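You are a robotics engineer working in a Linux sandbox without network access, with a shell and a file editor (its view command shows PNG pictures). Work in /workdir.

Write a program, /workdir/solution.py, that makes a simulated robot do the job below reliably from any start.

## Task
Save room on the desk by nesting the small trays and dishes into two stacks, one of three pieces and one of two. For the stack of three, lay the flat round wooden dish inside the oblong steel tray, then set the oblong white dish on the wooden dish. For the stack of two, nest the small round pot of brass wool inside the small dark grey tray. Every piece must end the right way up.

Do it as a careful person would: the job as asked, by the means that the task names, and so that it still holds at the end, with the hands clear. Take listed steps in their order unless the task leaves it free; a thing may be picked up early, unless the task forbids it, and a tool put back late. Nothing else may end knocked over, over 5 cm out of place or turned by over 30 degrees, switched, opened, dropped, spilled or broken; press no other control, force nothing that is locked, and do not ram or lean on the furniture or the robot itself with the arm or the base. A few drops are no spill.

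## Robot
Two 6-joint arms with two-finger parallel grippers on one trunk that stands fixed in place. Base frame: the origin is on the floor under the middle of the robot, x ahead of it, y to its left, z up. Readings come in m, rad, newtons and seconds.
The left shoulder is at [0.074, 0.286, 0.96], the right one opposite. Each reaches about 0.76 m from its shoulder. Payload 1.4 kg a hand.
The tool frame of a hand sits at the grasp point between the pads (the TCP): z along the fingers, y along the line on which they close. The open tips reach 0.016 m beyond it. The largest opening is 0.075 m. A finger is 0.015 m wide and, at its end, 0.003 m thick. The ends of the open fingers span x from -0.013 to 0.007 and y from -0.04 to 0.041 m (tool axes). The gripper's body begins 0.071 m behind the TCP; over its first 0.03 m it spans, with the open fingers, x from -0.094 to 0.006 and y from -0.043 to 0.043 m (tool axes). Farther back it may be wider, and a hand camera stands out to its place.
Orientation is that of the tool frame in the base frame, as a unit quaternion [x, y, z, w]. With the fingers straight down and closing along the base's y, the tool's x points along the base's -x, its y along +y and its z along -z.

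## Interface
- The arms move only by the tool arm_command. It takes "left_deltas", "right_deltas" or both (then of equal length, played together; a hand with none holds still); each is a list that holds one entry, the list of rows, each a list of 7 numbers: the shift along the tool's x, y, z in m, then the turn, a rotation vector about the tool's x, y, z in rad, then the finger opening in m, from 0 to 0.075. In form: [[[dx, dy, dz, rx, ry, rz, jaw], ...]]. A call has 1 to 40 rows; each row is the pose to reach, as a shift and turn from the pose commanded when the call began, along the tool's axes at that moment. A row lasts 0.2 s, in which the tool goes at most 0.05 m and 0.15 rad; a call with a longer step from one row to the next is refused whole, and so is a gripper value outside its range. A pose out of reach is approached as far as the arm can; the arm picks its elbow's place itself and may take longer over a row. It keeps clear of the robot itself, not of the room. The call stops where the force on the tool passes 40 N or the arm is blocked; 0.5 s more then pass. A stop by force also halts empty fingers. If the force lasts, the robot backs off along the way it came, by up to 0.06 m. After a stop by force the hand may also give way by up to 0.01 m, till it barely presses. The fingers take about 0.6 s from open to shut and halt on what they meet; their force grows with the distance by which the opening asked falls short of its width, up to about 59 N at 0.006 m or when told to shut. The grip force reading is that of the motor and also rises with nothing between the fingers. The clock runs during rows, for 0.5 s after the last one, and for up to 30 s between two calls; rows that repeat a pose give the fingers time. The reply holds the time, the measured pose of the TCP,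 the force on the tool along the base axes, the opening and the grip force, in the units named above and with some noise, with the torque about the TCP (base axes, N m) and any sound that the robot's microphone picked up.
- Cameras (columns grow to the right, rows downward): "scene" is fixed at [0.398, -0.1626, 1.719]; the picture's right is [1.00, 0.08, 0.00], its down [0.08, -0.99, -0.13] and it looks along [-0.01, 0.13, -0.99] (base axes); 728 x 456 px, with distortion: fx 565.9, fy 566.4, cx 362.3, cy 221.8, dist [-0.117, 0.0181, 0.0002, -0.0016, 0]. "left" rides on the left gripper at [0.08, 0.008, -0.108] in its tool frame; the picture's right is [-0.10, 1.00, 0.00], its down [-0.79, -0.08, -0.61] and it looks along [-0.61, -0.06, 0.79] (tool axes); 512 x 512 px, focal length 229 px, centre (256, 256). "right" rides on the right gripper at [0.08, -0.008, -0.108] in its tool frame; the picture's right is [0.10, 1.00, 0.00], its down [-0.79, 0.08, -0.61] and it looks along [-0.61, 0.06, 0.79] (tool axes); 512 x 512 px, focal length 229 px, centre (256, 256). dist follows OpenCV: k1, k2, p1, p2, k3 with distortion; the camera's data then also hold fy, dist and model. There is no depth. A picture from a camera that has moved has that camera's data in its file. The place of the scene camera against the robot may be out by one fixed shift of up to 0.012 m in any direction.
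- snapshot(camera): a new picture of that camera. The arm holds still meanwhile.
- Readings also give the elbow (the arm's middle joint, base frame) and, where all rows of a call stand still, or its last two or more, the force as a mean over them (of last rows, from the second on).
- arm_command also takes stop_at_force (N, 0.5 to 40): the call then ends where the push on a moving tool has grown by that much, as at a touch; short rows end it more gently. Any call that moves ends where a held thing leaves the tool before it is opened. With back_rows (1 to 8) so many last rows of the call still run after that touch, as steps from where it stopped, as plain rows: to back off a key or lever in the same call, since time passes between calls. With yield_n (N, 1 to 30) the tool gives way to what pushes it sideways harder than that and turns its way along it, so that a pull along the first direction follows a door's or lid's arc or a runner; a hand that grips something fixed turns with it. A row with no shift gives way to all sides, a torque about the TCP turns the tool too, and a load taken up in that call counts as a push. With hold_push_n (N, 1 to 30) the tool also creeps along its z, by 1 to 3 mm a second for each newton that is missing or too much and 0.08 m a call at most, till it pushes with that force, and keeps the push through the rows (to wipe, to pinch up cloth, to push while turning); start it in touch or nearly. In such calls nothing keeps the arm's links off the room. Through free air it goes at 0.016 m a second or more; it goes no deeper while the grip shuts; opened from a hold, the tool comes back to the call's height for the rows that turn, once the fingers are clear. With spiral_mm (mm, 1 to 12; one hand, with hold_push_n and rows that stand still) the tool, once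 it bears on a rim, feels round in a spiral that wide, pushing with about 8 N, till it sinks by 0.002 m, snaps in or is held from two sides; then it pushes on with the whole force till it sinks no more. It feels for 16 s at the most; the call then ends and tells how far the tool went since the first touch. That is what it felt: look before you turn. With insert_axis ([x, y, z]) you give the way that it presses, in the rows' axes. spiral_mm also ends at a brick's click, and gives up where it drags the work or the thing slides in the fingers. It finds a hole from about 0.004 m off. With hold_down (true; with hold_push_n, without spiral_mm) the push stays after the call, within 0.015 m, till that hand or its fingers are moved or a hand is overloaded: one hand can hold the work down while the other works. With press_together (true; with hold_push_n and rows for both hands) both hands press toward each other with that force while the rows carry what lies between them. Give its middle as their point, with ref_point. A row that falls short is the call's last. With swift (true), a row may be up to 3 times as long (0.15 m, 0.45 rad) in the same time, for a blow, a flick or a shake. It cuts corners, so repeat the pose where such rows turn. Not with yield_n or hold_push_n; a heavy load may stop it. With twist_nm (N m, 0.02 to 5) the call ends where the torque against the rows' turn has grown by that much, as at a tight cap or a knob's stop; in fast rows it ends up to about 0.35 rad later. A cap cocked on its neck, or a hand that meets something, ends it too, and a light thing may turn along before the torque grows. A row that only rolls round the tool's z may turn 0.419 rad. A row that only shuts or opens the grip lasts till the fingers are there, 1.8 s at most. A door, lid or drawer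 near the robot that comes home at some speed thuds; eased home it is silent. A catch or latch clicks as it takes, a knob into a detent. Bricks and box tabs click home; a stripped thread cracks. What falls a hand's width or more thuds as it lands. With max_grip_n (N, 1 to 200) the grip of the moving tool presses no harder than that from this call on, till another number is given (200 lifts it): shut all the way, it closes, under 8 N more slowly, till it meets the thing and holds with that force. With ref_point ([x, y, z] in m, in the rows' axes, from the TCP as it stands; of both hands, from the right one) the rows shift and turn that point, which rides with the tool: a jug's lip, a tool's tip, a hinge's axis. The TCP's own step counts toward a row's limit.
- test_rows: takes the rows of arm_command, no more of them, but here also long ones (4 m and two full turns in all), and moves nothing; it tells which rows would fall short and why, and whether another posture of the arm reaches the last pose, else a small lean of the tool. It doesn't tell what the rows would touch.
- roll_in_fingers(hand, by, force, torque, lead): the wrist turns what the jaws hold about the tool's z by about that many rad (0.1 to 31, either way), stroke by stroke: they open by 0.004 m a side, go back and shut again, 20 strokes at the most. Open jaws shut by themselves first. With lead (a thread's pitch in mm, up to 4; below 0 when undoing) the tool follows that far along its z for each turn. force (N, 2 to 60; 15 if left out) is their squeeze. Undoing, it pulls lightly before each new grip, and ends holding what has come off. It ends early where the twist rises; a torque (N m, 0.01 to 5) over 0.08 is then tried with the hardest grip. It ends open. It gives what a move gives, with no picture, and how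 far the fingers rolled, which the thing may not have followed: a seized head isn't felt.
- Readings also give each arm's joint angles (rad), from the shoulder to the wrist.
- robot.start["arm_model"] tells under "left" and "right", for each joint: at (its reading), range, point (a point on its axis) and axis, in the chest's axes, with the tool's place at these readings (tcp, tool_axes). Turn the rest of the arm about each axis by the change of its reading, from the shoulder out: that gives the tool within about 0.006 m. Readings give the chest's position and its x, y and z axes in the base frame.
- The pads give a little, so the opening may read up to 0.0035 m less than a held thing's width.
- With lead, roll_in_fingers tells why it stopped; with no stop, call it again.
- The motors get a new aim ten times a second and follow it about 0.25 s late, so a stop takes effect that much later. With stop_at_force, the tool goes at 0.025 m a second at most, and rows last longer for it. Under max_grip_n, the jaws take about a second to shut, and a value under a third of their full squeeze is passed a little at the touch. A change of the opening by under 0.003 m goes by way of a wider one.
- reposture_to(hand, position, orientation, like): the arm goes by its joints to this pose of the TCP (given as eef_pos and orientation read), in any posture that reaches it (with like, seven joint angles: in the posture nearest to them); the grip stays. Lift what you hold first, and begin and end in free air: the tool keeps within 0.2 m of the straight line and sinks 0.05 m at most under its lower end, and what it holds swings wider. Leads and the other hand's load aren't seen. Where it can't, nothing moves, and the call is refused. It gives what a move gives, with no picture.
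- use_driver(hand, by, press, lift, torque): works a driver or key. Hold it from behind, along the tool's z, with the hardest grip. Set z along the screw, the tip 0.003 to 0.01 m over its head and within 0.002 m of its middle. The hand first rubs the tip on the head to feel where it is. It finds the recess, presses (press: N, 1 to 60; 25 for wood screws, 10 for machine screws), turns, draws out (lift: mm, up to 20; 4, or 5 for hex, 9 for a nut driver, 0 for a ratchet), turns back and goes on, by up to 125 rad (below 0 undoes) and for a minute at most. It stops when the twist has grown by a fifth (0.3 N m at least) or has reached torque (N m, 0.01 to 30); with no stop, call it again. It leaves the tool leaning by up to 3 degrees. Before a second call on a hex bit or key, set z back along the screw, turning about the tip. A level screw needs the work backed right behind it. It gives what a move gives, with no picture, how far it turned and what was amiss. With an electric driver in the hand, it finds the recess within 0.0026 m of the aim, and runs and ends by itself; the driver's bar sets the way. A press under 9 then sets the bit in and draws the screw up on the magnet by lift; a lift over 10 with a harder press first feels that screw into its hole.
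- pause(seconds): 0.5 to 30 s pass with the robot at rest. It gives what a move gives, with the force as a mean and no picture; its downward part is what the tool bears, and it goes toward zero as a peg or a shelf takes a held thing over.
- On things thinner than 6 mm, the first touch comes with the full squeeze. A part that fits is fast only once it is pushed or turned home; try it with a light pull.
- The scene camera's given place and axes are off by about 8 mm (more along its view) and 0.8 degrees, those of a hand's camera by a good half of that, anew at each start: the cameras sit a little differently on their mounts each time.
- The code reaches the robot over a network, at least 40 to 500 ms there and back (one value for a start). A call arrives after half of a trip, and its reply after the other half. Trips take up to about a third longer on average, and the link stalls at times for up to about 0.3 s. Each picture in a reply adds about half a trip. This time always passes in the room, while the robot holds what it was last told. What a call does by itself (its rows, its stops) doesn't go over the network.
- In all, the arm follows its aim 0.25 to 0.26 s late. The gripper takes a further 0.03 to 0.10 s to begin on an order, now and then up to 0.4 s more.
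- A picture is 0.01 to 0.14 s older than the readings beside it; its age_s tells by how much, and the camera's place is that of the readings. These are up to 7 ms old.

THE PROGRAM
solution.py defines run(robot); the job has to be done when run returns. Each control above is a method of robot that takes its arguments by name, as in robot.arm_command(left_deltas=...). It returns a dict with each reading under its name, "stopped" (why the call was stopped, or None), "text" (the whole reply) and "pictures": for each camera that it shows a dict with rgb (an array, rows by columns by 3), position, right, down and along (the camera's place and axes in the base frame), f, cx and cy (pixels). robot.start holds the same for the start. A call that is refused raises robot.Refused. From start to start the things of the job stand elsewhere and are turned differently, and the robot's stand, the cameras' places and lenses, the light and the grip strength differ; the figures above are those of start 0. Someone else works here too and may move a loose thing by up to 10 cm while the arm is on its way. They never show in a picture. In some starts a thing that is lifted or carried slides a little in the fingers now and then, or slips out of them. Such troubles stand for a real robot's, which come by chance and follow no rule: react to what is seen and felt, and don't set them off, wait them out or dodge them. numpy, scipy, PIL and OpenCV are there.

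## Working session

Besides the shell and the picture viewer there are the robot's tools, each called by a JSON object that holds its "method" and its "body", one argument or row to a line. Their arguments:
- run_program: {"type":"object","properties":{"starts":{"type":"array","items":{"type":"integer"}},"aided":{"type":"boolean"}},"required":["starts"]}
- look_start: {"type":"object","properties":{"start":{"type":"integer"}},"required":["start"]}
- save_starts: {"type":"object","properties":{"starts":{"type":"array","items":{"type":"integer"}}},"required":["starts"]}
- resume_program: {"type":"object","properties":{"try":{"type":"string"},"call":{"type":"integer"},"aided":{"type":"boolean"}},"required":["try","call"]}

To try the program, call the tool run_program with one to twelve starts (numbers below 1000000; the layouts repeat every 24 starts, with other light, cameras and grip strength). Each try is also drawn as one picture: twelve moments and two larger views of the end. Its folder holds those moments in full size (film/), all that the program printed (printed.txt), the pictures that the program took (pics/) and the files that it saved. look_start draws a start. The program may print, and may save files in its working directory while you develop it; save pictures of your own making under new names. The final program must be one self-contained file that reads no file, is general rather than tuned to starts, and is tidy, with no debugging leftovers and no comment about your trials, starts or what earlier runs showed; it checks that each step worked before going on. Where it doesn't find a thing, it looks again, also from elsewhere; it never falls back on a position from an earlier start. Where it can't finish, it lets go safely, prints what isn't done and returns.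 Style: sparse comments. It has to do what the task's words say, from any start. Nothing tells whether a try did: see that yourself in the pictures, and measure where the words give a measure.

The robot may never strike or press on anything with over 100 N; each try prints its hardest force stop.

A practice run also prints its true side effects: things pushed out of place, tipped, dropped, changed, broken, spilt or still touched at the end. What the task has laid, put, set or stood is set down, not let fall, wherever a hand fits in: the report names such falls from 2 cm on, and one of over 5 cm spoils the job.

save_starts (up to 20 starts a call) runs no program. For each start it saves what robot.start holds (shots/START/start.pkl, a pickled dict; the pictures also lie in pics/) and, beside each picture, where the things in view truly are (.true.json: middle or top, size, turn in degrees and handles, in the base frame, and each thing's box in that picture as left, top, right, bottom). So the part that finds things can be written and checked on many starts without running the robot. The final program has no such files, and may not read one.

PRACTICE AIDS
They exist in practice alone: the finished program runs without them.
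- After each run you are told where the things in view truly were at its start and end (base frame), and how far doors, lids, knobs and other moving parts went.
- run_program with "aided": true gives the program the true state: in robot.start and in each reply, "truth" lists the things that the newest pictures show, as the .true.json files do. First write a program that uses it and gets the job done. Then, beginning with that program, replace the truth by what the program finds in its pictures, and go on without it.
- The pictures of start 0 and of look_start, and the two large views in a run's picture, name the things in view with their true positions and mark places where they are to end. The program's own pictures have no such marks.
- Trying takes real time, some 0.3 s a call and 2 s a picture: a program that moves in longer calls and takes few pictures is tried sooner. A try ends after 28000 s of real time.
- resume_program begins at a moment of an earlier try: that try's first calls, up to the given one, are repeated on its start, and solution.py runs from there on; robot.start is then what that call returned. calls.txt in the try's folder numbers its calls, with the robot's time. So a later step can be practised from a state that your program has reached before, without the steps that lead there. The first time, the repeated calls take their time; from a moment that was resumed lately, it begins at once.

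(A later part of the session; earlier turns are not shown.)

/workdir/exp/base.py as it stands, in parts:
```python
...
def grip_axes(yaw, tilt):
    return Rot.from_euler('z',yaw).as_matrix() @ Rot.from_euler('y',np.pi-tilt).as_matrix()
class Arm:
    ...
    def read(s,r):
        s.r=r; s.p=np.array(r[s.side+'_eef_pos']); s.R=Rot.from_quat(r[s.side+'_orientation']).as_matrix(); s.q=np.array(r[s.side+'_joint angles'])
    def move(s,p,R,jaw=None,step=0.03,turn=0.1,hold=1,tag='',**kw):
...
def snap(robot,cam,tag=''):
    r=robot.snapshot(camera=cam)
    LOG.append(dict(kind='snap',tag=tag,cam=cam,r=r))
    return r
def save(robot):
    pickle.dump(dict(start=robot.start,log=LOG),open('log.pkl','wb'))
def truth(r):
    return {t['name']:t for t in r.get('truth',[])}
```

View /workdir/viz/a.jpg

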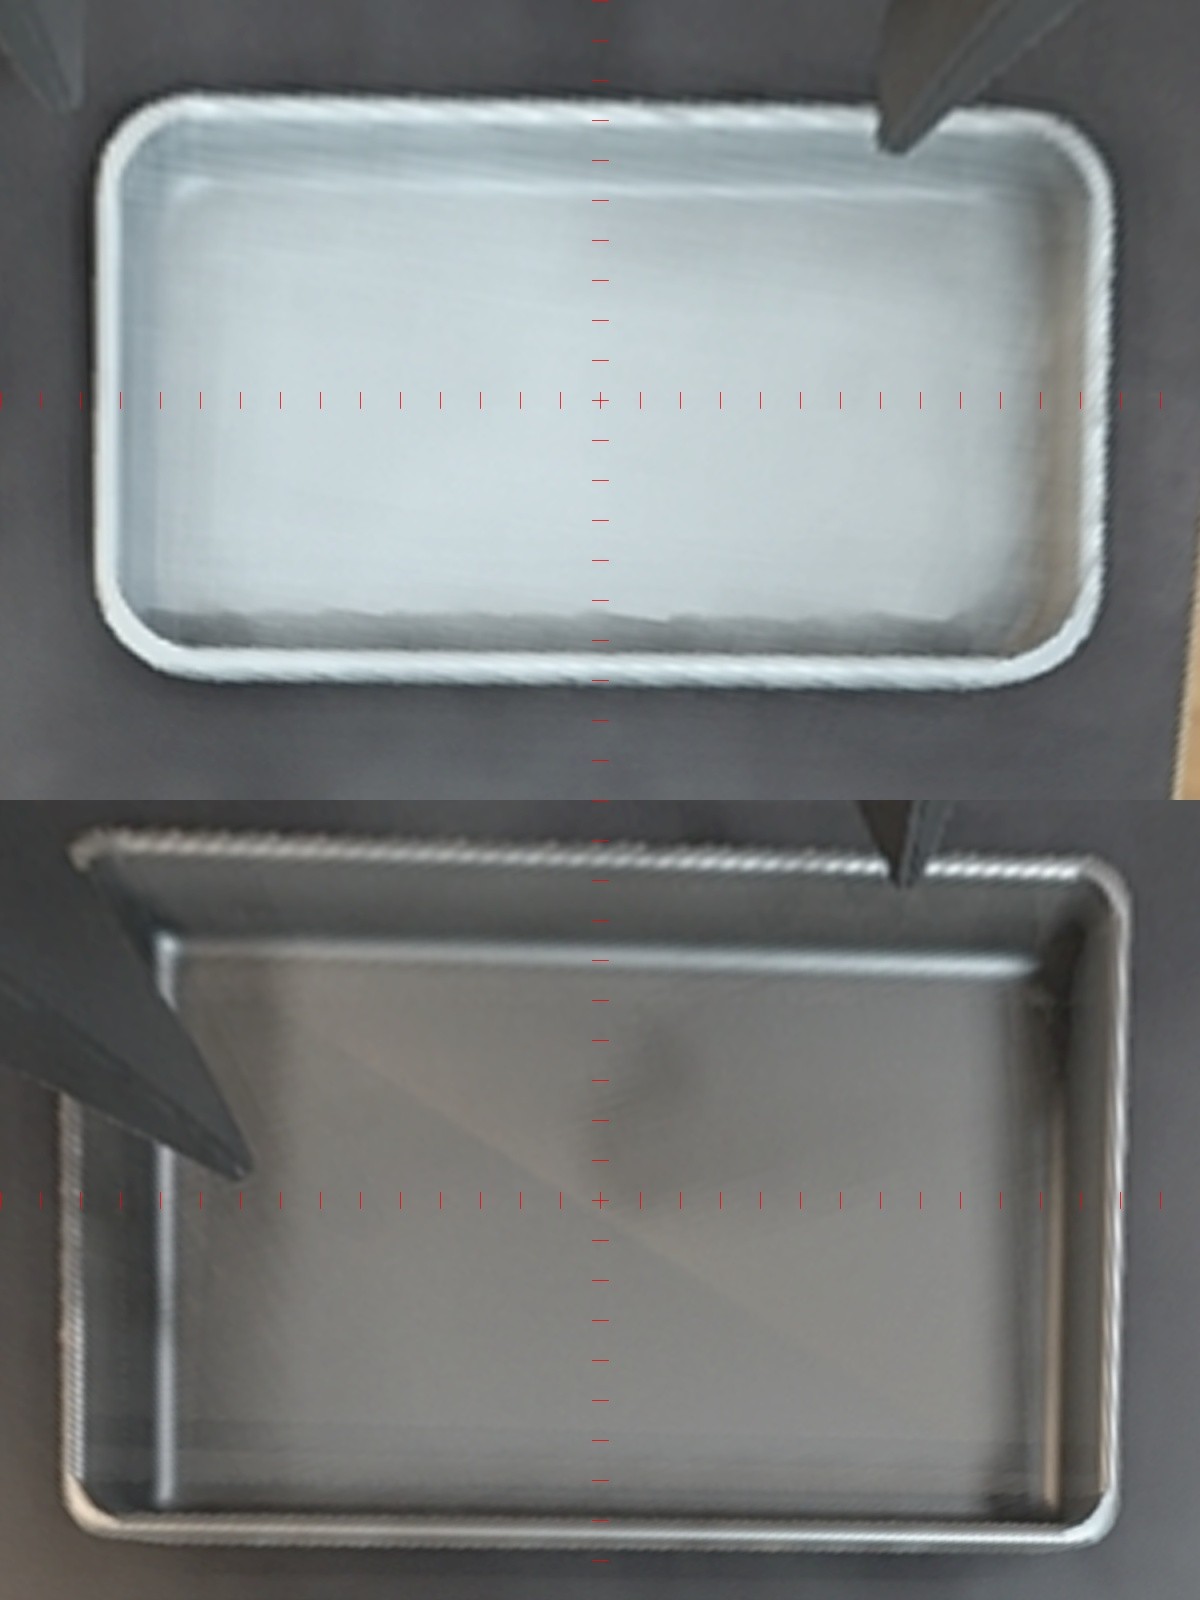

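```bash
cd /workdir && cat > exp/kin.py <<'E'
class Chain:
    def __init__(s,model,chest):
        k=[i for i,a in enumerate(model['axis']) if np.linalg.norm(a)>0.5]
        s.k=k
        s.q0=np.array(model['at'])[k]; s.lim=np.array(model['range'])[k]
        s.pt=np.array(model['point'])[k]+chest; ax=np.array(model['axis'])[k]; s.ax=ax/np.linalg.norm(ax,axis=1,keepdims=True)
        s.tcp=np.array(model['tcp'])+chest; u,_,v=np.linalg.svd(np.array(model['tool_axes']).T); s.R0=u@v
    def fk(s,q):
        R=np.eye(3); t=np.zeros(3); P=[]; A=[]
        Rs=Rot.from_rotvec(s.ax*(q-s.q0)[:,None]).as_matrix()
        for a,p,Ri in zip(s.ax,s.pt,Rs):
            A.append(R@a); P.append(R@p+t)
            t=t+R@(p-Ri@p); R=R@Ri
        return R@s.tcp+t,R@s.R0,np.array(P),np.array(A)
    def ik(s,p,R,q=None,margin=0.03):
        q=s.q0.copy() if q is None else q.copy()
        for _ in range(60):
            tp,tR,P,A=s.fk(q)
            e=np.r_[p-tp,0.2*Rot.from_matrix(R@tR.T).as_rotvec()]
            if np.linalg.norm(e)<2e-4: return q
            J=np.r_[np.cross(A,tp-P).T,0.2*A.T]
            d=np.linalg.solve(J.T@J+1e-4*np.eye(6),J.T@e)
            q=q+d*min(1,0.4/np.abs(d).max())
            lo=s.lim[:,0]+margin; lo[2]=0.45
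            q=np.clip(q,lo,s.lim[:,1]-margin)
        return None
E
cat > exp/e2.py <<'E'
NAMES={'wood':'small wooden dish','steel':'steel rod tray','white':'weighing dish','pot':'brass wool tip cleaner','grey':'small grey tray'}
def run(robot):
    L=Arm(robot,'left'); R=Arm(robot,'right')
    ch={s:Chain(robot.start['arm_model'][s],np.array(robot.start['chest position'])) for s in ('left','right')}
    rng=np.random.default_rng(int(robot.start['left_eef_pos'][0]*1e4))
    park={'left':([0.3,0.42,1.0],grip_axes(0.3,0)),'right':([0.3,-0.45,0.98],grip_axes(-0.3,0))}
    R.move(*park['right']); L.move(*park['left'])
    T=truth(snap(robot,'scene','scene'))
    for A,names in ((R,['pot','wood','grey','steel']),(L,['white','steel'])):
        c=ch[A.side]; base=c.pt[0]
        snap(robot,A.side,'park')
        for n in names:
            o=np.array(T[NAMES[n]]['centre'])
            az=np.arctan2(o[1]-base[1],o[0]-base[0])
            for rep in range(2 if A is L else 1):
                for _ in range(200):
                    yaw=az+rng.uniform(-1,1)*(1.3 if A is L else 0.4); tilt=rng.uniform(0,0.65) if (_>10 or n!='white') else 0
                    G=grip_axes(yaw,tilt)
                    pts=[np.array([o[0],o[1],z]) for z in (0.9,0.85,0.81)]
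                    if (pts[0]+G@[0.1,0,-0.11])[0]>0.21 and all(c.ik(p,G) is not None for p in pts): break
                else: continue
                for p in pts:
                    A.move(p,G,hold=2); snap(robot,A.side,n)
                A.move(pts[0],G,hold=2); snap(robot,A.side,n)
        A.move(*park[A.side])
    snap(robot,'scene','scene')
    save(robot)
E
cat exp/base.py exp/kin.py exp/e2.py > solution.py
cat > exp/t1.py <<'E'
exec(open('exp/base.py').read()); exec(open('exp/kin.py').read())
D=pickle.load(open('runs/003_start0/log.pkl','rb'))
st=D['start']
ch={s:Chain(st['arm_model'][s],np.array(st['chest position'])) for s in ('left','right')}
for e in D['log']:
    if e['kind']=='move':
        s=e['side']; c=ch[s]; q=np.array(e['r'][s+'_joint angles'])[c.k]
        p,R,_,_=c.fk(q); qi=c.ik(e['cp'],e['cR'])
        print(s,((p-e['r'][s+'_eef_pos'])*1000).round(1),np.degrees(Rot.from_matrix(R@Rot.from_quat(e['r'][s+'_orientation']).as_matrix().T).as_rotvec()).round(2),q,None if qi is None else (q-qi).round(3))
E
python3 exp/t1.py
```

```text
right [ 0.3 -0.5  0.6] [-0.08 -0.01 -0.06] [-0.52   0.199  1.602  1.337  1.573 -0.218] [ 0.004 -0.005  0.     0.001  0.002  0.006]
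left [-0.   0.1  0.3] [ 0.06 -0.12  0.1 ] [-0.44   0.14   1.59   1.403  1.571 -0.133] [ 0.001 -0.014  0.008 -0.003  0.     0.008]
left [0.5 0.1 0.1] [-0.02 -0.1   0.08] [0.789 0.822 0.895 1.415 1.573 0.   ] [ 0.002 -0.021  0.023 -0.012  0.002  0.013]
left [-0.6 -0.3  0.2] [ 0.05  0.1  -0.07] [ 0.791  0.843  1.084  1.204  1.571 -0.005] [ 0.004 -0.006 -0.014  0.01   0.     0.008]
left [-0.   0.1  0. ] [0.01 0.06 0.05] [ 0.789  0.892  1.196  1.042  1.571 -0.005] [ 0.002 -0.009 -0.011  0.009  0.     0.008]
left [ 0.1 -0.4  0.3] [ 0.03 -0.05  0.01] [0.464 1.178 0.457 1.492 1.573 0.01 ] [ 0.002 -0.004 -0.013  0.003  0.002 -0.002]
left [-0.7  0.2 -0. ] [ 0.1   0.17 -0.02] [0.464 1.182 0.702 1.278 1.573 0.012] [ 0.002  0.025 -0.016  0.012  0.002 -0.   ]
left [ 0.3 -0.2  0.3] [-0.03 -0.02 -0.07] [0.457 0.593 1.859 0.199 1.578 0.007] [ 0.003  0.013 -0.004  0.001  0.005  0.004]
left [ 0.2 -0.7  0.1] [-0.06 -0.04 -0.02] [0.454 0.967 0.698 1.463 1.569 0.002] [ 0.001 -0.009 -0.009  0.005 -0.002 -0.001]
left [ 0.  -0.   0.8] [ 0.05 -0.18  0.06] [-0.447  0.162  1.588  1.405  1.571 -0.145] [-0.006  0.008  0.006 -0.001  0.    -0.004]
right [-0.5 -0.1  0.2] [ 0.03 -0.   -0.07] [0.298 0.913 0.969 1.255 1.569 0.002] [-0.003 -0.019  0.021 -0.006 -0.002  0.002]
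right [-0.1 -0.   0.5] [-0.02 -0.01  0.05] [0.3   0.976 1.087 1.066 1.569 0.002] [-0.001 -0.01  -0.002 -0.    -0.002  0.002]
right [ 0.6 -0.3  0.4] [-0.01 -0.14 -0.07] [0.298 0.948 0.956 1.253 1.569 0.002] [-0.003  0.016  0.008 -0.008 -0.002  0.002]
right [ 0.3 -0.3  0.5] [ 0.02 -0.07  0.07] [0.342 1.166 0.504 1.072 1.574 0.01 ] [-0.001 -0.002 -0.001  0.004 -0.002 -0.002]
right [-0.1 -0.6 -0.2] [ 0.01  0.18 -0.05] [0.342 1.138 0.775 0.819 1.574 0.012] [-0.001 -0.022  0.015 -0.003 -0.002 -0.   ]
right [-0.  -1.   0.7] [-0.01 -0.08 -0.1 ] [0.103 1.157 0.616 0.799 1.576 0.005] [-0.002 -0.01  -0.012  0.004  0.002  0.   ]
right [-0.1 -0.1  0. ] [-0.03  0.04  0.02] [0.105 1.171 0.742 0.665 1.576 0.005] [-0.    -0.016 -0.006  0.009  0.002  0.   ]
right [ 0.1 -0.4  0.8] [ 0.01 -0.1   0.  ] [0.138 0.705 1.194 1.044 1.574 0.037] [-0.004  0.014 -0.003 -0.009 -0.005 -0.004]
right [-0.2 -0.   0.2] [ 0.07 -0.02 -0.06] [-0.522  0.215  1.602  1.34   1.569 -0.22 ] [ 0.002  0.011  0.     0.004 -0.002  0.004]
right [ 0.2 -0.7  0.6] [-0.1   0.   -0.06] [-0.522  0.215  1.6    1.339  1.571 -0.22 ] [ 0.002  0.011 -0.002  0.003  0.     0.004]
right [-0.2  0.  -0.2] [0.02 0.06 0.05] [-0.522  0.215  1.599  1.34   1.569 -0.222] [ 0.002  0.011 -0.003  0.004 -0.002  0.002]
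right [ 0.2 -0.3  0.2] [-0.02 -0.    0.05] [-0.522  0.215  1.597  1.34   1.571 -0.222] [ 0.002  0.011 -0.005  0.004  0.     0.002]
right [ 0.2 -0.4  0.1] [-0.03  0.06 -0.06] [-0.522  0.215  1.597  1.339  1.571 -0.22 ] [ 0.002  0.011 -0.005  0.003  0.     0.004]
```

{"method": "run_program", "body": {
  "starts": [1,4,6,16,22,2],
  "aided": true
}}

```text
start 1: the program ran to its end; ended at 73 s after 72 calls; force stops 0; side effects: none; picture: runs/004_start1/film.png
truly, at the start (base frame, m): small wooden dish middle [0.504, -0.225, 0.753], turned 167.0 degrees; steel rod tray middle [0.486, 0.09, 0.76], turned -139.0 degrees; weighing dish middle [0.296, 0.142, 0.757], turned -5.0 degrees; brass wool tip cleaner middle [0.338, -0.056, 0.76], turned -119.0 degrees; small grey tray middle [0.589, -0.107, 0.757], turned -158.0 degrees; solder wire reel middle [0.315, 0.322, 0.764], turned -45.0 degrees; small copper square middle [0.449, 0.279, 0.764], turned -37.0 degrees; heatproof tile middle [0.449, 0.279, 0.756], turned -45.0 degrees; rechargeable battery middle [0.177, 0.318, 0.757], turned -45.0 degrees; mobile phone middle [0.633, 0.089, 0.754], turned -52.0 degrees; soldering iron lead middle [0.294, 0.443, 0.757]; soldering iron middle [0.468, 0.487, 0.788], turned -45.0 degrees; soldering iron rest middle [0.449, 0.47, 0.772], turned -45.0 degrees
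truly, at the end (base frame, m): small wooden dish middle [0.504, -0.225, 0.753], turned 167.0 degrees; steel rod tray middle [0.486, 0.09, 0.76], turned -139.0 degrees; weighing dish middle [0.296, 0.142, 0.757], turned -5.0 degrees; brass wool tip cleaner middle [0.338, -0.056, 0.76], turned -119.0 degrees; small grey tray middle [0.589, -0.107, 0.757], turned -158.0 degrees; soldering iron lead middle [0.294, 0.443, 0.757]; solder wire reel middle [0.315, 0.322, 0.764], turned -45.0 degrees; soldering station switch middle [0.4, 0.535, 0.786], turned to -11.0 degrees (shut -11.0, open 11.0); soldering iron middle [0.468, 0.487, 0.788], turned -45.0 degrees; rechargeable battery middle [0.177, 0.318, 0.757], turned -45.0 degrees; soldering iron rest middle [0.449, 0.47, 0.772], turned -45.0 degrees; soldering station middle [0.42, 0.605, 0.797], turned -45.0 degrees; small copper square middle [0.449, 0.279, 0.764], turned -37.0 degrees; heatproof tile middle [0.449, 0.279, 0.756], turned -45.0 degrees; soldering station plug middle [0.511, 0.71, 0.842], turned -45.0 degrees; battery charger middle [0.611, 0.428, 0.763], turned -45.0 degrees
truly, parts that move: soldering heat dial turns from 0 (shut) to 240 (open) degrees: 0 at the start, 0 to 0 on the way, 0 at the end; soldering station switch turns from -11 (shut) to 11 (open) degrees: -11 at the start, -11 to -11 on the way, -11 at the end
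op None pics []
 right t 40.4 cmd [ 0.3  -0.45  0.98] err mm [-1.  -0.2  1.1] deg [ 0.32 -0.16  0.05] F [-1.1, 1.4, -1.2] open 0.0749 0.0 stop None pics []
 left t 44.1 cmd [0.296 0.142 0.9  ] err mm [-1.   1.6 -0.2] deg [-0.26  0.51  0.44] F [-3.1, 3.1, 0.1] open 0.0752 0.1 stop None pics []
 left t 45.6 cmd [0.296 0.142 0.85 ] err mm [ 1.6 -1.1  2.3] deg [-0.72 -0.16  0.44] F [-0.4, -0.1, 1.5] open 0.0752 0.1 stop None pics []
 left t 47.0 cmd [0.296 0.142 0.81 ] err mm [ 2.4 -2.1  4. ] deg [-0.72 -0.16  0.44] F [0.3, 0.6, 1.6] open 0.0752 0.1 stop None pics []
 left t 48.7 cmd [0.296 0.142 0.9  ] err mm [-2.3  0.2 -1. ] deg [0.05 0.87 0.08] F [-0.7, 1.6, -3.0] open 0.0752 0.0 stop None pics []
 left t 50.0 cmd [0.296 0.142 0.9  ] err mm [-1.9 -0.3 -0.2] deg [ 0.29  0.62 -0.06] F [-0.4, -0.5, -1.9] open 0.0752 0.1 stop None pics []
 left t 51.4 cmd [0.296 0.142 0.85 ] err mm [ 1.3 -3.3  2.9] deg [-0.45 -0.42 -0.01] F [0.1, 0.1, 1.2] open 0.0752 0.1 stop None pics []
 left t 52.9 cmd [0.296 0.142 0.81 ] err mm [ 1.4 -3.3  4.8] deg [-0.45 -0.42 -0.01] F [0.0, -0.2, 1.2] open 0.0752 0.1 stop None pics []
 left t 54.5 cmd [0.296 0.142 0.9  ] err mm [-1.3 -0.2 -5. ] deg [ 0.39  0.83 -0.01] F [-0.1, -0.2, -1.7] open 0.0752 0.0 stop None pics []
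 left t 57.6 cmd [0.486 0.09  0.9  ] err mm [-2.6 -3.3  3.3] deg [-0.16  0.28 -0.66] F [-4.9, 2.6, -0.8] open 0.0752 0.0 stop None pics []
 left t 59.1 cmd [0.486 0.09  0.85 ] err mm [ 1.1 -1.9  7.9] deg [-0.59 -0.64 -0.28] F [0.7, -1.2, 1.2] open 0.0752 0.1 stop None pics []
 left t 60.5 cmd [0.486 0.09  0.81 ] err mm [ 0.4 -2.3  6.4] deg [-0.59 -0.53 -0.28] F [0.3, -0.3, 1.8] open 0.0752 0.0 stop None pics []
 left t 62.2 cmd [0.486 0.09  0.9  ] err mm [-0.8 -1.3 -4.7] deg [ 0.24  0.75 -0.35] F [-1.6, 0.5, -2.0] open 0.0752 0.0 stop None pics []
 left t 64.7 cmd [0.486 0.09  0.9  ] err mm [-1.3 -0.9 -4.8] deg [0.51 0.78 0.03] F [4.1, -2.7, -0.2] open 0.0752 0.0 stop None pics []
 left t 66.1 cmd [0.486 0.09  0.85 ] err mm [ 1.9 -3.6  6. ] deg [-0.02 -0.54  0.  ] F [0.7, -0.1, 1.4] open 0.0752 0.0 stop None pics []
 left t 67.6 cmd [0.486 0.09  0.81 ] err mm [ 0.7 -3.2  6.3] deg [-0.1  -0.4  -0.03] F [-0.1, 0.0, 1.8] open 0.0752 0.1 stop None pics []
 left t 69.3 cmd [0.486 0.09  0.9  ] err mm [-1.5 -0.3 -5.3] deg [0.51 0.78 0.03] F [-0.5, 0.0, -2.0] open 0.0752 0.1 stop None pics []
 left t 72.9 cmd [0.3  0.42 1.  ] err mm [-2.1 -1.3 -0.1] deg [-0.06 -0.36  0.19] F [-5.0, -3.0, -3.2] open 0.0752 0.1 stop None pics []

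start 4: the program ran to its end; ended at 83 s after 72 calls; force stops 0; side effects: none; picture: runs/004_start4/film.png
truly, at the start (base frame, m): small wooden dish middle [0.67, -0.202, 0.753], turned -106.0 degrees; steel rod tray middle [0.532, 0.054, 0.76], turned 145.0 degrees; weighing dish middle [0.332, 0.075, 0.757], turned -144.0 degrees; brass wool tip cleaner middle [0.462, -0.093, 0.76], turned 35.0 degrees; small grey tray middle [0.606, -0.111, 0.757], turned 166.0 degrees; rechargeable battery middle [0.177, 0.247, 0.757], turned -45.0 degrees; rechargeable battery middle [0.212, 0.283, 0.757], turned -45.0 degrees; solder wire reel middle [0.385, 0.322, 0.764], turned -45.0 degrees; rechargeable battery middle [0.248, 0.318, 0.757], turned -45.0 degrees; small copper square middle [0.52, 0.279, 0.764], turned -37.0 degrees; heatproof tile middle [0.52, 0.279, 0.756], turned -45.0 degrees; soldering iron lead middle [0.364, 0.443, 0.757]; mobile phone middle [0.704, 0.088, 0.754], turned -52.0 degrees
truly, at the end (base frame, m): small wooden dish middle [0.67, -0.202, 0.753], turned -106.0 degrees; steel rod tray middle [0.532, 0.054, 0.76], turned 145.0 degrees; weighing dish middle [0.383, 0.145, 0.757], turned -144.0 degrees; brass wool tip cleaner middle [0.462, -0.093, 0.76], turned 35.0 degrees; small grey tray middle [0.606, -0.111, 0.757], turned 166.0 degrees; soldering iron lead middle [0.364, 0.443, 0.757]; rechargeable battery middle [0.248, 0.318, 0.757], turned -45.0 degrees; solder wire reel middle [0.385, 0.322, 0.764], turned -45.0 degrees; soldering heat dial middle [0.43, 0.563, 0.79], turned to 0.0 degrees (shut 0.0, open 240.0); rechargeable battery middle [0.212, 0.283, 0.757], turned -45.0 degrees; soldering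 station switch middle [0.471, 0.535, 0.786], turned to -11.0 degrees (shut -11.0, open 11.0); soldering iron middle [0.539, 0.487, 0.788], turned -45.0 degrees; rechargeable battery middle [0.177, 0.247, 0.757], turned -45.0 degrees; soldering iron rest middle [0.52, 0.47, 0.772], turned -45.0 degrees; soldering station middle [0.491, 0.605, 0.797], turned -45.0 degrees; small copper square middle [0.52, 0.279, 0.764], turned -37.0 degrees
truly, parts that move: soldering heat dial turns from 0 (shut) to 240 (open) degrees: 0 at the start, 0 to 0 on the way, 0 at the end; soldering station switch turns from -11 (shut) to 11 (open) degrees: -11 at the start, -11 to -11 on the way, -11 at the end
0.0749 0.1 stop None pics []
 right t 45.5 cmd [ 0.3  -0.45  0.98] err mm [-0.5  2.9  1.8] deg [ 0.38 -0.52 -0.3 ] F [-2.8, 2.8, -1.3] open 0.0749 0.0 stop None pics []
 left t 49.5 cmd [0.332 0.075 0.9  ] err mm [ 2.9 -2.6 -0.1] deg [-0.41 -0.08  0.45] F [-4.0, 2.5, -1.0] open 0.0751 0.1 stop None pics []
 left t 51.2 cmd [0.332 0.075 0.85 ] err mm [ 2.3 -2.8  3.3] deg [-0.6  -0.24  0.3 ] F [0.0, 0.1, 1.1] open 0.0751 0.0 stop None pics []
 left t 52.9 cmd [0.332 0.075 0.81 ] err mm [ 1.8 -2.8  5.1] deg [-0.6  -0.24  0.3 ] F [0.1, 0.9, 2.1] open 0.0751 0.0 stop None pics []
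 left t 54.8 cmd [0.332 0.075 0.9  ] err mm [-2.   1.7 -4. ] deg [0.34 1.1  0.3 ] F [1.0, -0.6, -1.6] open 0.0751 0.1 stop None pics []
 left t 57.2 cmd [0.332 0.075 0.9  ] err mm [-0.4 -0.9 -2.9] deg [0.14 0.6  0.78] F [3.8, -3.1, 0.2] open 0.0751 0.1 stop None pics []
 left t 58.9 cmd [0.332 0.075 0.85 ] err mm [ 1.1 -2.6  4.3] deg [-0.83 -0.4   0.62] F [-1.3, -0.2, 1.4] open 0.0751 0.1 stop None pics []
 left t 60.6 cmd [0.332 0.075 0.81 ] err mm [ 1.3 -2.   3.5] deg [-0.83 -0.4   0.46] F [0.7, -0.1, 1.4] open 0.0751 0.1 stop None pics []
 left t 62.5 cmd [0.332 0.075 0.9  ] err mm [-1.9  2.3 -7.9] deg [0.27 0.79 0.37] F [-0.5, 0.2, -2.1] open 0.0751 0.1 stop None pics []
 left t 65.3 cmd [0.532 0.054 0.9  ] err mm [1.3 1.9 4.9] deg [ 0.04 -0.97  0.16] F [-2.5, 0.5, -0.2] open 0.0751 0.0 stop None pics []
 left t 67.0 cmd [0.532 0.054 0.85 ] err mm [-3.7  3.3 -7.8] deg [0.75 0.77 0.07] F [8.5, -2.8, 0.2] open 0.0751 0.0 stop None pics []
 left t 68.8 cmd [0.532 0.054 0.81 ] err mm [ 1.  -0.1  8. ] deg [-0.04 -1.09  0.02] F [-0.3, 0.0, 0.8] open 0.0751 0.0 stop None pics []
 left t 70.7 cmd [0.532 0.054 0.9  ] err mm [ 1.7 -1.8  9.4] deg [-0.29 -1.31  0.16] F [-6.4, 1.6, -0.6] open 0.0751 0.2 stop None pics []
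 left t 73.0 cmd [0.532 0.054 0.9  ] err mm [-1.8 -1.1 -7.2] deg [ 0.12  1.04 -0.31] F [5.9, -2.1, 0.0] open 0.0751 0.0 stop None pics []
 left t 74.7 cmd [0.532 0.054 0.85 ] err mm [ 0.3 -3.5  9.3] deg [-0.89 -0.89 -0.3 ] F [0.9, 0.3, 1.8] open 0.0751 0.1 stop None pics []
 left t 76.4 cmd [0.532 0.054 0.81 ] err mm [ 1.7 -3.2  6.6] deg [-0.72 -0.53 -0.15] F [-0.5, 0.1, 1.4] open 0.0751 0.2 stop None pics []
 left t 78.4 cmd [0.532 0.054 0.9  ] err mm [-1.9 -1.3 -8.6] deg [-0.08  0.77 -0.16] F [0.6, -0.2, -1.5] open 0.0751 0.0 stop None pics []
 left t 82.5 cmd [0.3  0.42 1.  ] err mm [1.1 0.8 1.3] deg [ 0.07 -0.45 -0.05] F [-1.2, -1.6, -0.3] open 0.0751 0.1 stop None pics []

start 6: the program ran to its end; ended at 73 s after 56 calls; force stops 0; side effects: none; picture: runs/004_start6/film.png
truly, at the start (base frame, m): small wooden dish middle [0.604, -0.16, 0.753], turned -88.0 degrees; steel rod tray middle [0.559, 0.092, 0.76], turned -45.0 degrees; weighing dish middle [0.407, 0.197, 0.757], turned -145.0 degrees; brass wool tip cleaner middle [0.501, -0.013, 0.76], turned 134.0 degrees; small grey tray middle [0.686, -0.049, 0.757], turned -45.0 degrees; rechargeable battery middle [0.212, 0.283, 0.757], turned -45.0 degrees; rechargeable battery middle [0.248, 0.318, 0.757], turned -45.0 degrees; solder wire reel middle [0.421, 0.357, 0.764], turned -45.0 degrees; rechargeable battery middle [0.283, 0.353, 0.757], turned -45.0 degrees; small copper square middle [0.555, 0.315, 0.764], turned -37.0 degrees; heatproof tile middle [0.555, 0.315, 0.756], turned -45.0 degrees; soldering iron lead middle [0.4, 0.478, 0.757]; soldering iron middle [0.574, 0.522, 0.788], turned -45.0 degrees; soldering iron rest middle [0.555, 0.506, 0.772], turned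 -45.0 degrees; mobile phone middle [0.739, 0.124, 0.754], turned -52.0 degrees
truly, at the end (base frame, m): small wooden dish middle [0.604, -0.16, 0.753], turned -88.0 degrees; steel rod tray middle [0.559, 0.092, 0.76], turned -45.0 degrees; weighing dish middle [0.407, 0.197, 0.757], turned -145.0 degrees; brass wool tip cleaner middle [0.501, -0.013, 0.76], turned 134.0 degrees; small grey tray middle [0.686, -0.049, 0.757], turned -45.0 degrees; rechargeable battery middle [0.283, 0.353, 0.757], turned -45.0 degrees; soldering iron lead middle [0.4, 0.478, 0.757]; rechargeable battery middle [0.248, 0.318, 0.757], turned -45.0 degrees; solder wire reel middle [0.421, 0.357, 0.764], turned -45.0 degrees; rechargeable battery middle [0.212, 0.283, 0.757], turned -45.0 degrees; soldering heat dial middle [0.466, 0.598, 0.79], turned to 0.0 degrees (shut 0.0, open 240.0); soldering station switch middle [0.506, 0.57, 0.786], turned to -11.0 degrees (shut -11.0, open 11.0); soldering iron middle [0.574, 0.522, 0.788], turned -45.0 degrees; soldering iron rest middle [0.555, 0.506, 0.772], turned -45.0 degrees; small copper square middle [0.555, 0.315, 0.764], turned -37.0 degrees; heatproof tile middle [0.555, 0.315, 0.756], turned -45.0 degrees
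truly, parts that move: soldering heat dial turns from 0 (shut) to 240 (open) degrees: 0 at the start, 0 to 0 on the way, 0 at the end; soldering station switch turns from -11 (shut) to 11 (open) degrees: -11 at the start, -11 to -11 on the way, -11 at the end
 -1.0, -2.7] open 0.0747 0.0 stop None pics []
 right t 34.0 cmd [ 0.3  -0.45  0.98] err mm [-0.5  0.7 -3.7] deg [0.46 0.74 0.05] F [0.2, 0.0, -1.6] open 0.0747 0.1 stop None pics []
 left t 37.3 cmd [0.407 0.197 0.9  ] err mm [-4.1 -1.8  2.4] deg [-0.23  0.    0.08] F [-4.0, 2.0, -0.7] open 0.075 0.0 stop None pics []
 left t 39.2 cmd [0.407 0.197 0.85 ] err mm [ 1.8 -2.7  4.8] deg [-0.35 -0.68  0.2 ] F [-1.6, 0.4, 1.0] open 0.075 0.1 stop None pics []
 left t 41.1 cmd [0.407 0.197 0.81 ] err mm [ 2.3 -2.9  5.2] deg [-0.35 -0.68  0.2 ] F [-1.3, 0.1, 2.4] open 0.075 0.0 stop None pics []
 left t 43.2 cmd [0.407 0.197 0.9  ] err mm [-2.7 -1.6 -5.7] deg [0.01 0.8  0.08] F [0.2, 1.1, -1.5] open 0.075 0.0 stop None pics []
 left t 45.8 cmd [0.407 0.197 0.9  ] err mm [ 0.1  0.6 -1. ] deg [0.19 0.31 0.56] F [2.0, -0.5, -0.8] open 0.075 0.0 stop None pics []
 left t 47.6 cmd [0.407 0.197 0.85 ] err mm [ 1.  -0.9  4.6] deg [-0.13 -0.56  0.43] F [1.6, -0.1, 0.6] open 0.075 0.0 stop None pics []
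 left t 49.5 cmd [0.407 0.197 0.81 ] err mm [ 1.2 -1.   2.9] deg [-0.13 -0.56  0.43] F [1.0, -0.8, 1.9] open 0.075 0.1 stop None pics []
 left t 51.6 cmd [0.407 0.197 0.9  ] err mm [-3.1  1.1 -6.1] deg [0.16 0.67 0.31] F [0.4, 0.8, -1.4] open 0.075 0.1 stop None pics []
 left t 54.6 cmd [0.559 0.092 0.9  ] err mm [-1.3  1.   2.3] deg [-0.18 -0.15 -0.27] F [1.9, -0.1, 0.9] open 0.075 0.2 stop None pics []
 left t 56.5 cmd [0.559 0.092 0.85 ] err mm [ 0.6 -0.3  8.2] deg [-0.47 -0.75 -0.23] F [0.3, 0.7, 1.9] open 0.075 0.0 stop None pics []
 left t 58.4 cmd [0.559 0.092 0.81 ] err mm [1.2 0.5 7.1] deg [-0.36 -0.61 -0.19] F [-2.6, 2.0, 1.3] open 0.075 0.0 stop None pics []
 left t 60.5 cmd [0.559 0.092 0.9  ] err mm [ 0.3  1.5 -7.9] deg [ 0.19  0.67 -0.17] F [-1.1, 0.4, -2.3] open 0.075 0.0 stop None pics []
 left t 62.4 cmd [0.559 0.092 0.9  ] err mm [ 1.6 -1.4  6.9] deg [-0.12 -1.29  0.07] F [-3.3, 1.2, 0.0] open 0.075 0.0 stop None pics []
 left t 64.3 cmd [0.559 0.092 0.85 ] err mm [ 1.5 -0.9  7. ] deg [-0.02 -1.07  0.2 ] F [0.3, -0.3, 2.0] open 0.075 0.1 stop None pics []
 left t 66.2 cmd [0.559 0.092 0.81 ] err mm [ 1.1 -0.8  5.9] deg [ 0.09 -0.83  0.34] F [-1.1, 0.6, 1.5] open 0.075 0.0 stop None pics []
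 left t 68.3 cmd [0.559 0.092 0.9  ] err mm [ -2.    1.8 -11.4] deg [0.72 0.52 0.1 ] F [2.7, -2.2, -0.6] open 0.075 0.0 stop None pics []
 left t 72.6 cmd [0.3  0.42 1.  ] err mm [-0.9 -1.9 -6.7] deg [-0.46  0.74  0.06] F [0.7, 0.0, -1.9] open 0.075 0.0 stop None pics []

start 16: the program ran to its end; ended at 71 s after 64 calls; force stops 0; side effects: none; picture: runs/004_start16/film.png
truly, at the start (base frame, m): small wooden dish middle [0.663, -0.187, 0.753], turned 155.0 degrees; steel rod tray middle [0.54, 0.156, 0.76], turned -128.0 degrees; weighing dish middle [0.382, 0.085, 0.757], turned 169.0 degrees; brass wool tip cleaner middle [0.583, -0.119, 0.76], turned 74.0 degrees; small grey tray middle [0.552, -0.01, 0.757], turned 48.0 degrees; solder wire reel middle [0.35, 0.357, 0.764], turned -45.0 degrees; rechargeable battery middle [0.177, 0.318, 0.757], turned -45.0 degrees; rechargeable battery middle [0.212, 0.353, 0.757], turned -45.0 degrees; small copper square middle [0.484, 0.315, 0.764], turned -37.0 degrees; heatproof tile middle [0.484, 0.315, 0.756], turned -45.0 degrees; soldering iron lead middle [0.329, 0.478, 0.757]; mobile phone middle [0.668, 0.124, 0.754], turned -52.0 degrees; soldering iron middle [0.503, 0.522, 0.788], turned -45.0 degrees
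truly, at the end (base frame, m): small wooden dish middle [0.663, -0.187, 0.753], turned 155.0 degrees; steel rod tray middle [0.54, 0.156, 0.76], turned -128.0 degrees; weighing dish middle [0.334, 0.05, 0.757], turned 172.0 degrees; brass wool tip cleaner middle [0.583, -0.119, 0.76], turned 74.0 degrees; small grey tray middle [0.552, -0.01, 0.757], turned 48.0 degrees; solder wire reel middle [0.35, 0.357, 0.764], turned -45.0 degrees; soldering iron lead middle [0.329, 0.478, 0.757]; rechargeable battery middle [0.212, 0.353, 0.757], turned -45.0 degrees; rechargeable battery middle [0.177, 0.318, 0.757], turned -45.0 degrees; soldering iron middle [0.503, 0.522, 0.788], turned -45.0 degrees; soldering heat dial middle [0.395, 0.598, 0.79], turned to 0.0 degrees (shut 0.0, open 240.0); soldering station switch middle [0.436, 0.57, 0.786], turned to -11.0 degrees (shut -11.0, open 11.0); small copper square middle [0.484, 0.315, 0.764], turned -37.0 degrees; soldering iron rest middle [0.484, 0.506, 0.772], turned -45.0 degrees; heatproof tile middle [0.484, 0.315, 0.756], turned -45.0 degrees; soldering station middle [0.456, 0.64, 0.797], turned -45.0 degrees
truly, parts that move: soldering heat dial turns from 0 (shut) to 240 (open) degrees: 0 at the start, 0 to 0 on the way, 0 at the end; soldering station switch turns from -11 (shut) to 11 (open) degrees: -11 at the start, -11 to -11 on the way, -11 at the end
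.1 stop None pics []
 right t 34.0 cmd [ 0.3  -0.45  0.98] err mm [-0.7  0.6  0.3] deg [ 0.18 -0.37  0.05] F [-4.4, 4.2, -2.8] open 0.075 0.0 stop None pics []
 left t 38.7 cmd [0.382 0.085 0.9  ] err mm [-0.3  1.6  2.8] deg [-0.31 -0.19  0.5 ] F [-3.6, 3.6, -0.8] open 0.0753 0.1 stop None pics []
 left t 40.2 cmd [0.382 0.085 0.85 ] err mm [ 2.  -1.   5.8] deg [-0.53 -0.45  0.5 ] F [0.1, -0.2, 1.6] open 0.0753 0.1 stop None pics []
 left t 41.7 cmd [0.382 0.085 0.81 ] err mm [ 2.2 -1.2  4.7] deg [-0.53 -0.45  0.5 ] F [0.1, 0.5, 1.7] open 0.0753 0.0 stop None pics []
 left t 43.4 cmd [0.382 0.085 0.9  ] err mm [ 0.3  1.3 -4.8] deg [0.58 0.86 0.33] F [0.4, 0.7, -1.5] open 0.0753 0.1 stop None pics []
 left t 46.5 cmd [0.382 0.085 0.9  ] err mm [ 0.3 -2.   1.7] deg [-0.44 -0.37 -0.38] F [0.1, -1.2, 1.0] open 0.0753 0.1 stop None pics []
 left t 48.0 cmd [0.382 0.085 0.85 ] err mm [ 1.9 -2.7  6.3] deg [-0.51 -0.71 -0.13] F [-0.6, -0.9, 1.4] open 0.0753 0.0 stop None pics []
 left t 49.5 cmd [0.382 0.085 0.81 ] err mm [ 0.7 -1.8  5.7] deg [-0.65 -0.79 -0.02] F [-0.6, 0.0, 2.8] open 0.0753 0.0 stop None pics []
 left t 51.2 cmd [0.382 0.085 0.9  ] err mm [-1.4  0.7 -4.5] deg [ 0.21  0.42 -0.02] F [-0.6, 0.5, -1.4] open 0.0753 0.0 stop None pics []
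 left t 53.6 cmd [0.54  0.156 0.9  ] err mm [-2.1  1.4  4.7] deg [-0.04 -0.53  0.53] F [-1.9, -0.1, 1.1] open 0.0753 0.0 stop None pics []
 left t 55.1 cmd [0.54  0.156 0.85 ] err mm [-1.1  0.5  6.5] deg [-0.09 -0.78  0.41] F [1.4, -0.5, 0.7] open 0.0753 0.1 stop None pics []
 left t 56.6 cmd [0.54  0.156 0.81 ] err mm [0.1 0.2 6.8] deg [-0.09 -0.78  0.41] F [-0.1, -0.2, 1.9] open 0.0753 0.1 stop None pics []
 left t 58.3 cmd [0.54  0.156 0.9  ] err mm [-3.5  1.3 -7.6] deg [0.22 0.49 0.39] F [0.5, 0.2, -1.9] open 0.0753 0.0 stop None pics []
 left t 62.2 cmd [0.54  0.156 0.9  ] err mm [-0.2  1.   2.8] deg [-0.64 -0.11 -0.33] F [-5.8, 3.0, -2.0] open 0.0753 0.0 stop None pics []
 left t 63.7 cmd [0.54  0.156 0.85 ] err mm [ 2.  -0.2  7.4] deg [-0.59 -0.51  0.03] F [-1.7, 1.0, 0.9] open 0.0753 0.1 stop None pics []
 left t 65.2 cmd [0.54  0.156 0.81 ] err mm [ 2.1 -0.2  8.5] deg [-0.63 -0.41  0.04] F [-0.2, -0.8, 1.9] open 0.0753 0.2 stop None pics []
 left t 66.9 cmd [0.54  0.156 0.9  ] err mm [-1.8  1.5 -7.6] deg [ 0.01  0.99 -0.03] F [-0.6, 0.0, -1.6] open 0.0753 0.2 stop None pics []
 left t 70.5 cmd [0.3  0.42 1.  ] err mm [-0.5 -0.4 -2.4] deg [0.12 0.71 0.3 ] F [-1.5, -1.4, -1.7] open 0.0753 0.0 stop None pics []

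start 22: the program ran to its end; ended at 110 s after 72 calls; force stops 0; side effects: none; picture: runs/004_start22/film.png
truly, at the start (base frame, m): small wooden dish middle [0.511, -0.184, 0.753], turned 130.0 degrees; steel rod tray middle [0.458, 0.089, 0.76], turned -48.0 degrees; weighing dish middle [0.235, 0.151, 0.757], turned -127.0 degrees; brass wool tip cleaner middle [0.386, -0.006, 0.76], turned -50.0 degrees; small grey tray middle [0.535, -0.052, 0.757], turned 5.0 degrees; solder wire reel middle [0.315, 0.392, 0.764], turned -45.0 degrees; small copper square middle [0.449, 0.35, 0.764], turned -37.0 degrees; heatproof tile middle [0.449, 0.35, 0.756], turned -45.0 degrees; rechargeable battery middle [0.177, 0.389, 0.757], turned -45.0 degrees; mobile phone middle [0.633, 0.159, 0.754], turned -52.0 degrees; soldering iron lead middle [0.294, 0.513, 0.757]
truly, at the end (base frame, m): small wooden dish middle [0.511, -0.184, 0.753], turned 130.0 degrees; steel rod tray middle [0.458, 0.089, 0.76], turned -48.0 degrees; weighing dish middle [0.235, 0.151, 0.757], turned -127.0 degrees; brass wool tip cleaner middle [0.419, -0.049, 0.76], turned -50.0 degrees; small grey tray middle [0.535, -0.052, 0.757], turned 5.0 degrees; solder wire reel middle [0.315, 0.392, 0.764], turned -45.0 degrees; soldering iron lead middle [0.294, 0.513, 0.757]; rechargeable battery middle [0.177, 0.389, 0.757], turned -45.0 degrees; soldering iron middle [0.468, 0.557, 0.788], turned -45.0 degrees; small copper square middle [0.449, 0.35, 0.764], turned -37.0 degrees; heatproof tile middle [0.449, 0.35, 0.756], turned -45.0 degrees; soldering station switch middle [0.4, 0.605, 0.786], turned to -11.0 degrees (shut -11.0, open 11.0); soldering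 iron rest middle [0.449, 0.541, 0.772], turned -45.0 degrees; soldering station middle [0.421, 0.675, 0.797], turned -45.0 degrees; battery charger middle [0.612, 0.499, 0.763], turned -45.0 degrees
truly, parts that move: soldering station switch turns from -11 (shut) to 11 (open) degrees: -11 at the start, -11 to -11 on the way, -11 at the end; soldering heat dial turns from 0 (shut) to 240 (open) degrees: 0 at the start, 0 to 0 on the way, 0 at the end
stop None pics []
 right t 56.4 cmd [ 0.3  -0.45  0.98] err mm [-0.6  2.4  0.9] deg [ 0.06 -0.36  0.05] F [-3.4, 3.2, -2.4] open 0.0752 0.1 stop None pics []
 left t 62.2 cmd [0.235 0.151 0.9  ] err mm [-0.6 -0.7  1.2] deg [-0.24 -0.25  0.26] F [-0.6, 1.7, 1.0] open 0.0748 0.1 stop None pics []
 left t 64.7 cmd [0.235 0.151 0.85 ] err mm [ 1.7 -2.9  1.6] deg [-0.4  -0.41  0.1 ] F [0.0, 0.4, 2.1] open 0.0748 0.1 stop None pics []
 left t 67.1 cmd [0.235 0.151 0.81 ] err mm [ 2.4 -3.   1.9] deg [-0.48 -0.49 -0.06] F [0.5, -1.0, 1.2] open 0.0748 0.1 stop None pics []
 left t 69.7 cmd [0.235 0.151 0.9  ] err mm [-0.5  1.9 -4.5] deg [0.64 0.49 0.1 ] F [-0.5, 0.2, -3.3] open 0.0748 0.0 stop None pics []
 left t 72.6 cmd [0.235 0.151 0.9  ] err mm [ 2.9 -0.3 -0.6] deg [-0.09 -0.07  0.45] F [2.2, -2.1, -0.2] open 0.0748 0.1 stop None pics []
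 left t 75.0 cmd [0.235 0.151 0.85 ] err mm [ 2.2 -1.   3.3] deg [-0.55 -0.41  0.29] F [-0.7, -0.4, 1.2] open 0.0748 0.1 stop None pics []
 left t 77.0 cmd [0.235 0.151 0.81 ] err mm [ 2.6 -1.9 11.2] deg [-0.55 -0.41  0.29] F [-0.5, 0.9, 1.9] open 0.0748 0.1 stop None pics []
 left t 79.7 cmd [0.235 0.151 0.9  ] err mm [-1.6  2.   3.9] deg [0.39 0.43 0.04] F [-0.3, 1.4, -2.3] open 0.0748 0.1 stop None pics []
 left t 84.1 cmd [0.458 0.089 0.9  ] err mm [-0.7 -1.9 13. ] deg [-0.15 -0.36 -0.33] F [-7.0, 3.4, -2.9] open 0.0748 0.0 stop None pics []
 left t 86.5 cmd [0.458 0.089 0.85 ] err mm [ 1.  -2.6 14. ] deg [-0.19 -0.47 -0.33] F [1.2, -2.0, 2.1] open 0.0748 0.1 stop None pics []
 left t 89.0 cmd [0.458 0.089 0.81 ] err mm [ 1.6 -1.7 16.8] deg [-0.34 -0.54 -0.23] F [0.0, -0.1, 1.9] open 0.0748 0.1 stop None pics []
 left t 91.6 cmd [0.458 0.089 0.9  ] err mm [-0.6  0.7  5.3] deg [ 0.39  0.78 -0.23] F [-2.3, 1.7, -2.0] open 0.0748 0.1 stop None pics []
 left t 95.6 cmd [0.458 0.089 0.9  ] err mm [-0.9  0.4  4.5] deg [0.6  0.37 0.15] F [5.0, -1.8, 0.7] open 0.0748 0.1 stop None pics []
 left t 98.1 cmd [0.458 0.089 0.85 ] err mm [ 1.1  0.5 15.9] deg [ 0.14 -0.99  0.21] F [-1.0, 0.0, 2.4] open 0.0748 0.0 stop None pics []
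 left t 100.5 cmd [0.458 0.089 0.81 ] err mm [ 2.2 -0.1 15.4] deg [ 0.06 -0.91  0.19] F [0.4, -0.6, 1.7] open 0.0748 0.1 stop None pics []
 left t 103.2 cmd [0.458 0.089 0.9  ] err mm [-1.3  2.3  3. ] deg [0.59 0.57 0.26] F [-0.8, -0.9, -1.6] open 0.0748 0.1 stop None pics []
 left t 108.8 cmd [0.3  0.42 1.  ] err mm [ 0.5 -2.4  8.4] deg [-0.42 -0.3  -0.17] F [1.1, -1.2, -0.6] open 0.0748 0.1 stop None pics []

start 2: the program ran to its end; ended at 101 s after 72 calls; force stops 0; side effects: none; picture: runs/004_start2/film.png
truly, at the start (base frame, m): small wooden dish middle [0.578, -0.295, 0.753], turned -143.0 degrees; steel rod tray middle [0.45, 0.078, 0.76], turned 41.0 degrees; weighing dish middle [0.308, -0.039, 0.757], turned -26.0 degrees; brass wool tip cleaner middle [0.481, -0.181, 0.76], turned -168.0 degrees; small grey tray middle [0.566, -0.088, 0.757], turned -147.0 degrees; rechargeable battery middle [0.141, 0.283, 0.757], turned -45.0 degrees; solder wire reel middle [0.315, 0.322, 0.764], turned -45.0 degrees; rechargeable battery middle [0.177, 0.318, 0.757], turned -45.0 degrees; small copper square middle [0.449, 0.279, 0.764], turned -37.0 degrees; heatproof tile middle [0.449, 0.279, 0.756], turned -45.0 degrees; mobile phone middle [0.633, 0.088, 0.754], turned -52.0 degrees; soldering iron lead middle [0.294, 0.443, 0.757]
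truly, at the end (base frame, m): small wooden dish middle [0.578, -0.295, 0.753], turned -143.0 degrees; steel rod tray middle [0.45, 0.078, 0.76], turned 41.0 degrees; weighing dish middle [0.308, -0.039, 0.757], turned -26.0 degrees; brass wool tip cleaner middle [0.481, -0.181, 0.76], turned -168.0 degrees; small grey tray middle [0.566, -0.088, 0.757], turned -147.0 degrees; soldering iron lead middle [0.294, 0.443, 0.757]; solder wire reel middle [0.315, 0.322, 0.764], turned -45.0 degrees; soldering heat dial middle [0.359, 0.563, 0.79], turned to 0.0 degrees (shut 0.0, open 240.0); soldering station switch middle [0.4, 0.535, 0.786], turned to -11.0 degrees (shut -11.0, open 11.0); soldering iron middle [0.468, 0.487, 0.788], turned -45.0 degrees; rechargeable battery middle [0.177, 0.318, 0.757], turned -45.0 degrees; soldering iron rest middle [0.449, 0.47, 0.772], turned -45.0 degrees; soldering station middle [0.421, 0.605, 0.797], turned -45.0 degrees; small copper square middle [0.449, 0.279, 0.764], turned -37.0 degrees; heatproof tile middle [0.449, 0.279, 0.756], turned -45.0 degrees; battery charger middle [0.612, 0.428, 0.763], turned -45.0 degrees
truly, parts that move: soldering heat dial turns from 0 (shut) to 240 (open) degrees: 0 at the start, 0 to 0 on the way, 0 at the end; soldering station switch turns from -11 (shut) to 11 (open) degrees: -11 at the start, -11 to -11 on the way, -11 at the end
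52.1 cmd [ 0.3  -0.45  0.98] err mm [ 1.2  3.8 -1. ] deg [-0.07 -0.45  0.05] F [-2.0, 1.8, -1.4] open 0.0752 0.0 stop None pics []
 left t 57.1 cmd [ 0.308 -0.039  0.9  ] err mm [ 0.3 -2.   2.8] deg [-0.49 -0.16 -0.08] F [-4.2, 5.2, -1.0] open 0.0755 0.1 stop None pics []
 left t 59.4 cmd [ 0.308 -0.039  0.85 ] err mm [ 1.2 -3.   7.4] deg [-0.62 -0.25  0.04] F [0.2, 0.2, 1.7] open 0.0755 0.1 stop None pics []
 left t 61.6 cmd [ 0.308 -0.039  0.81 ] err mm [ 0.8 -2.6  6. ] deg [-0.62 -0.25  0.04] F [-0.5, -0.2, 0.7] open 0.0755 0.1 stop None pics []
 left t 64.0 cmd [ 0.308 -0.039  0.9  ] err mm [ 1.4 -1.2 -9. ] deg [0.84 0.91 0.04] F [-0.5, -0.2, -1.5] open 0.0755 0.0 stop None pics []
 left t 68.4 cmd [ 0.308 -0.039  0.9  ] err mm [ 0.5  1.6 -4.8] deg [0.49 0.48 0.4 ] F [3.5, -3.5, 0.2] open 0.0755 0.0 stop None pics []
 left t 70.5 cmd [ 0.308 -0.039  0.85 ] err mm [ 1.2 -1.1  6.3] deg [-0.73 -0.4   0.24] F [-0.5, 0.0, 2.1] open 0.0755 0.0 stop None pics []
 left t 72.7 cmd [ 0.308 -0.039  0.81 ] err mm [ 1.  -0.9  4.6] deg [-0.65 -0.32  0.24] F [-0.4, -0.4, 1.4] open 0.0755 0.0 stop None pics []
 left t 75.1 cmd [ 0.308 -0.039  0.9  ] err mm [-0.3 -0.3 -8.1] deg [ 0.57  0.4  -0.01] F [0.0, 0.0, -2.1] open 0.0755 0.1 stop None pics []
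 left t 79.3 cmd [0.45  0.078 0.9  ] err mm [-0.4 -0.6 -3.4] deg [ 0.44  0.66 -0.51] F [3.2, -1.6, 0.3] open 0.0755 0.1 stop None pics []
 left t 81.4 cmd [0.45  0.078 0.85 ] err mm [ 0.1 -1.4  8.3] deg [-0.47 -0.57 -0.27] F [0.2, -0.5, 1.5] open 0.0755 0.1 stop None pics []
 left t 83.6 cmd [0.45  0.078 0.81 ] err mm [ 1.  -2.   6.1] deg [-0.34 -0.48 -0.26] F [0.2, -0.7, 2.2] open 0.0755 0.1 stop None pics []
 left t 86.0 cmd [0.45  0.078 0.9  ] err mm [-1.8 -0.5 -5.7] deg [ 0.27  0.72 -0.17] F [0.2, 1.3, -2.5] open 0.0755 0.0 stop None pics []
 left t 89.0 cmd [0.45  0.078 0.9  ] err mm [-1.8 -2.4  3. ] deg [-0.56 -0.31 -0.52] F [-4.6, 2.6, -0.4] open 0.0755 0.1 stop None pics []
 left t 91.2 cmd [0.45  0.078 0.85 ] err mm [ 1.3 -3.7  5.7] deg [-0.68 -0.44 -0.42] F [0.0, -0.2, 0.9] open 0.0755 0.0 stop None pics []
 left t 93.3 cmd [0.45  0.078 0.81 ] err mm [ 1.7 -3.4  6.7] deg [-0.69 -0.44 -0.3 ] F [0.3, -0.2, 1.5] open 0.0755 0.1 stop None pics []
 left t 95.7 cmd [0.45  0.078 0.9  ] err mm [-1.4 -1.4 -6.2] deg [ 0.04  0.88 -0.43] F [-0.9, 1.0, -1.3] open 0.0755 0.1 stop None pics []
 left t 99.9 cmd [0.3  0.42 1.  ] err mm [-2.6 -0.2 -1.4] deg [ 0.6  -0.14  0.42] F [-3.2, -2.0, -2.4] open 0.0755 0.1 stop None pics []
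```

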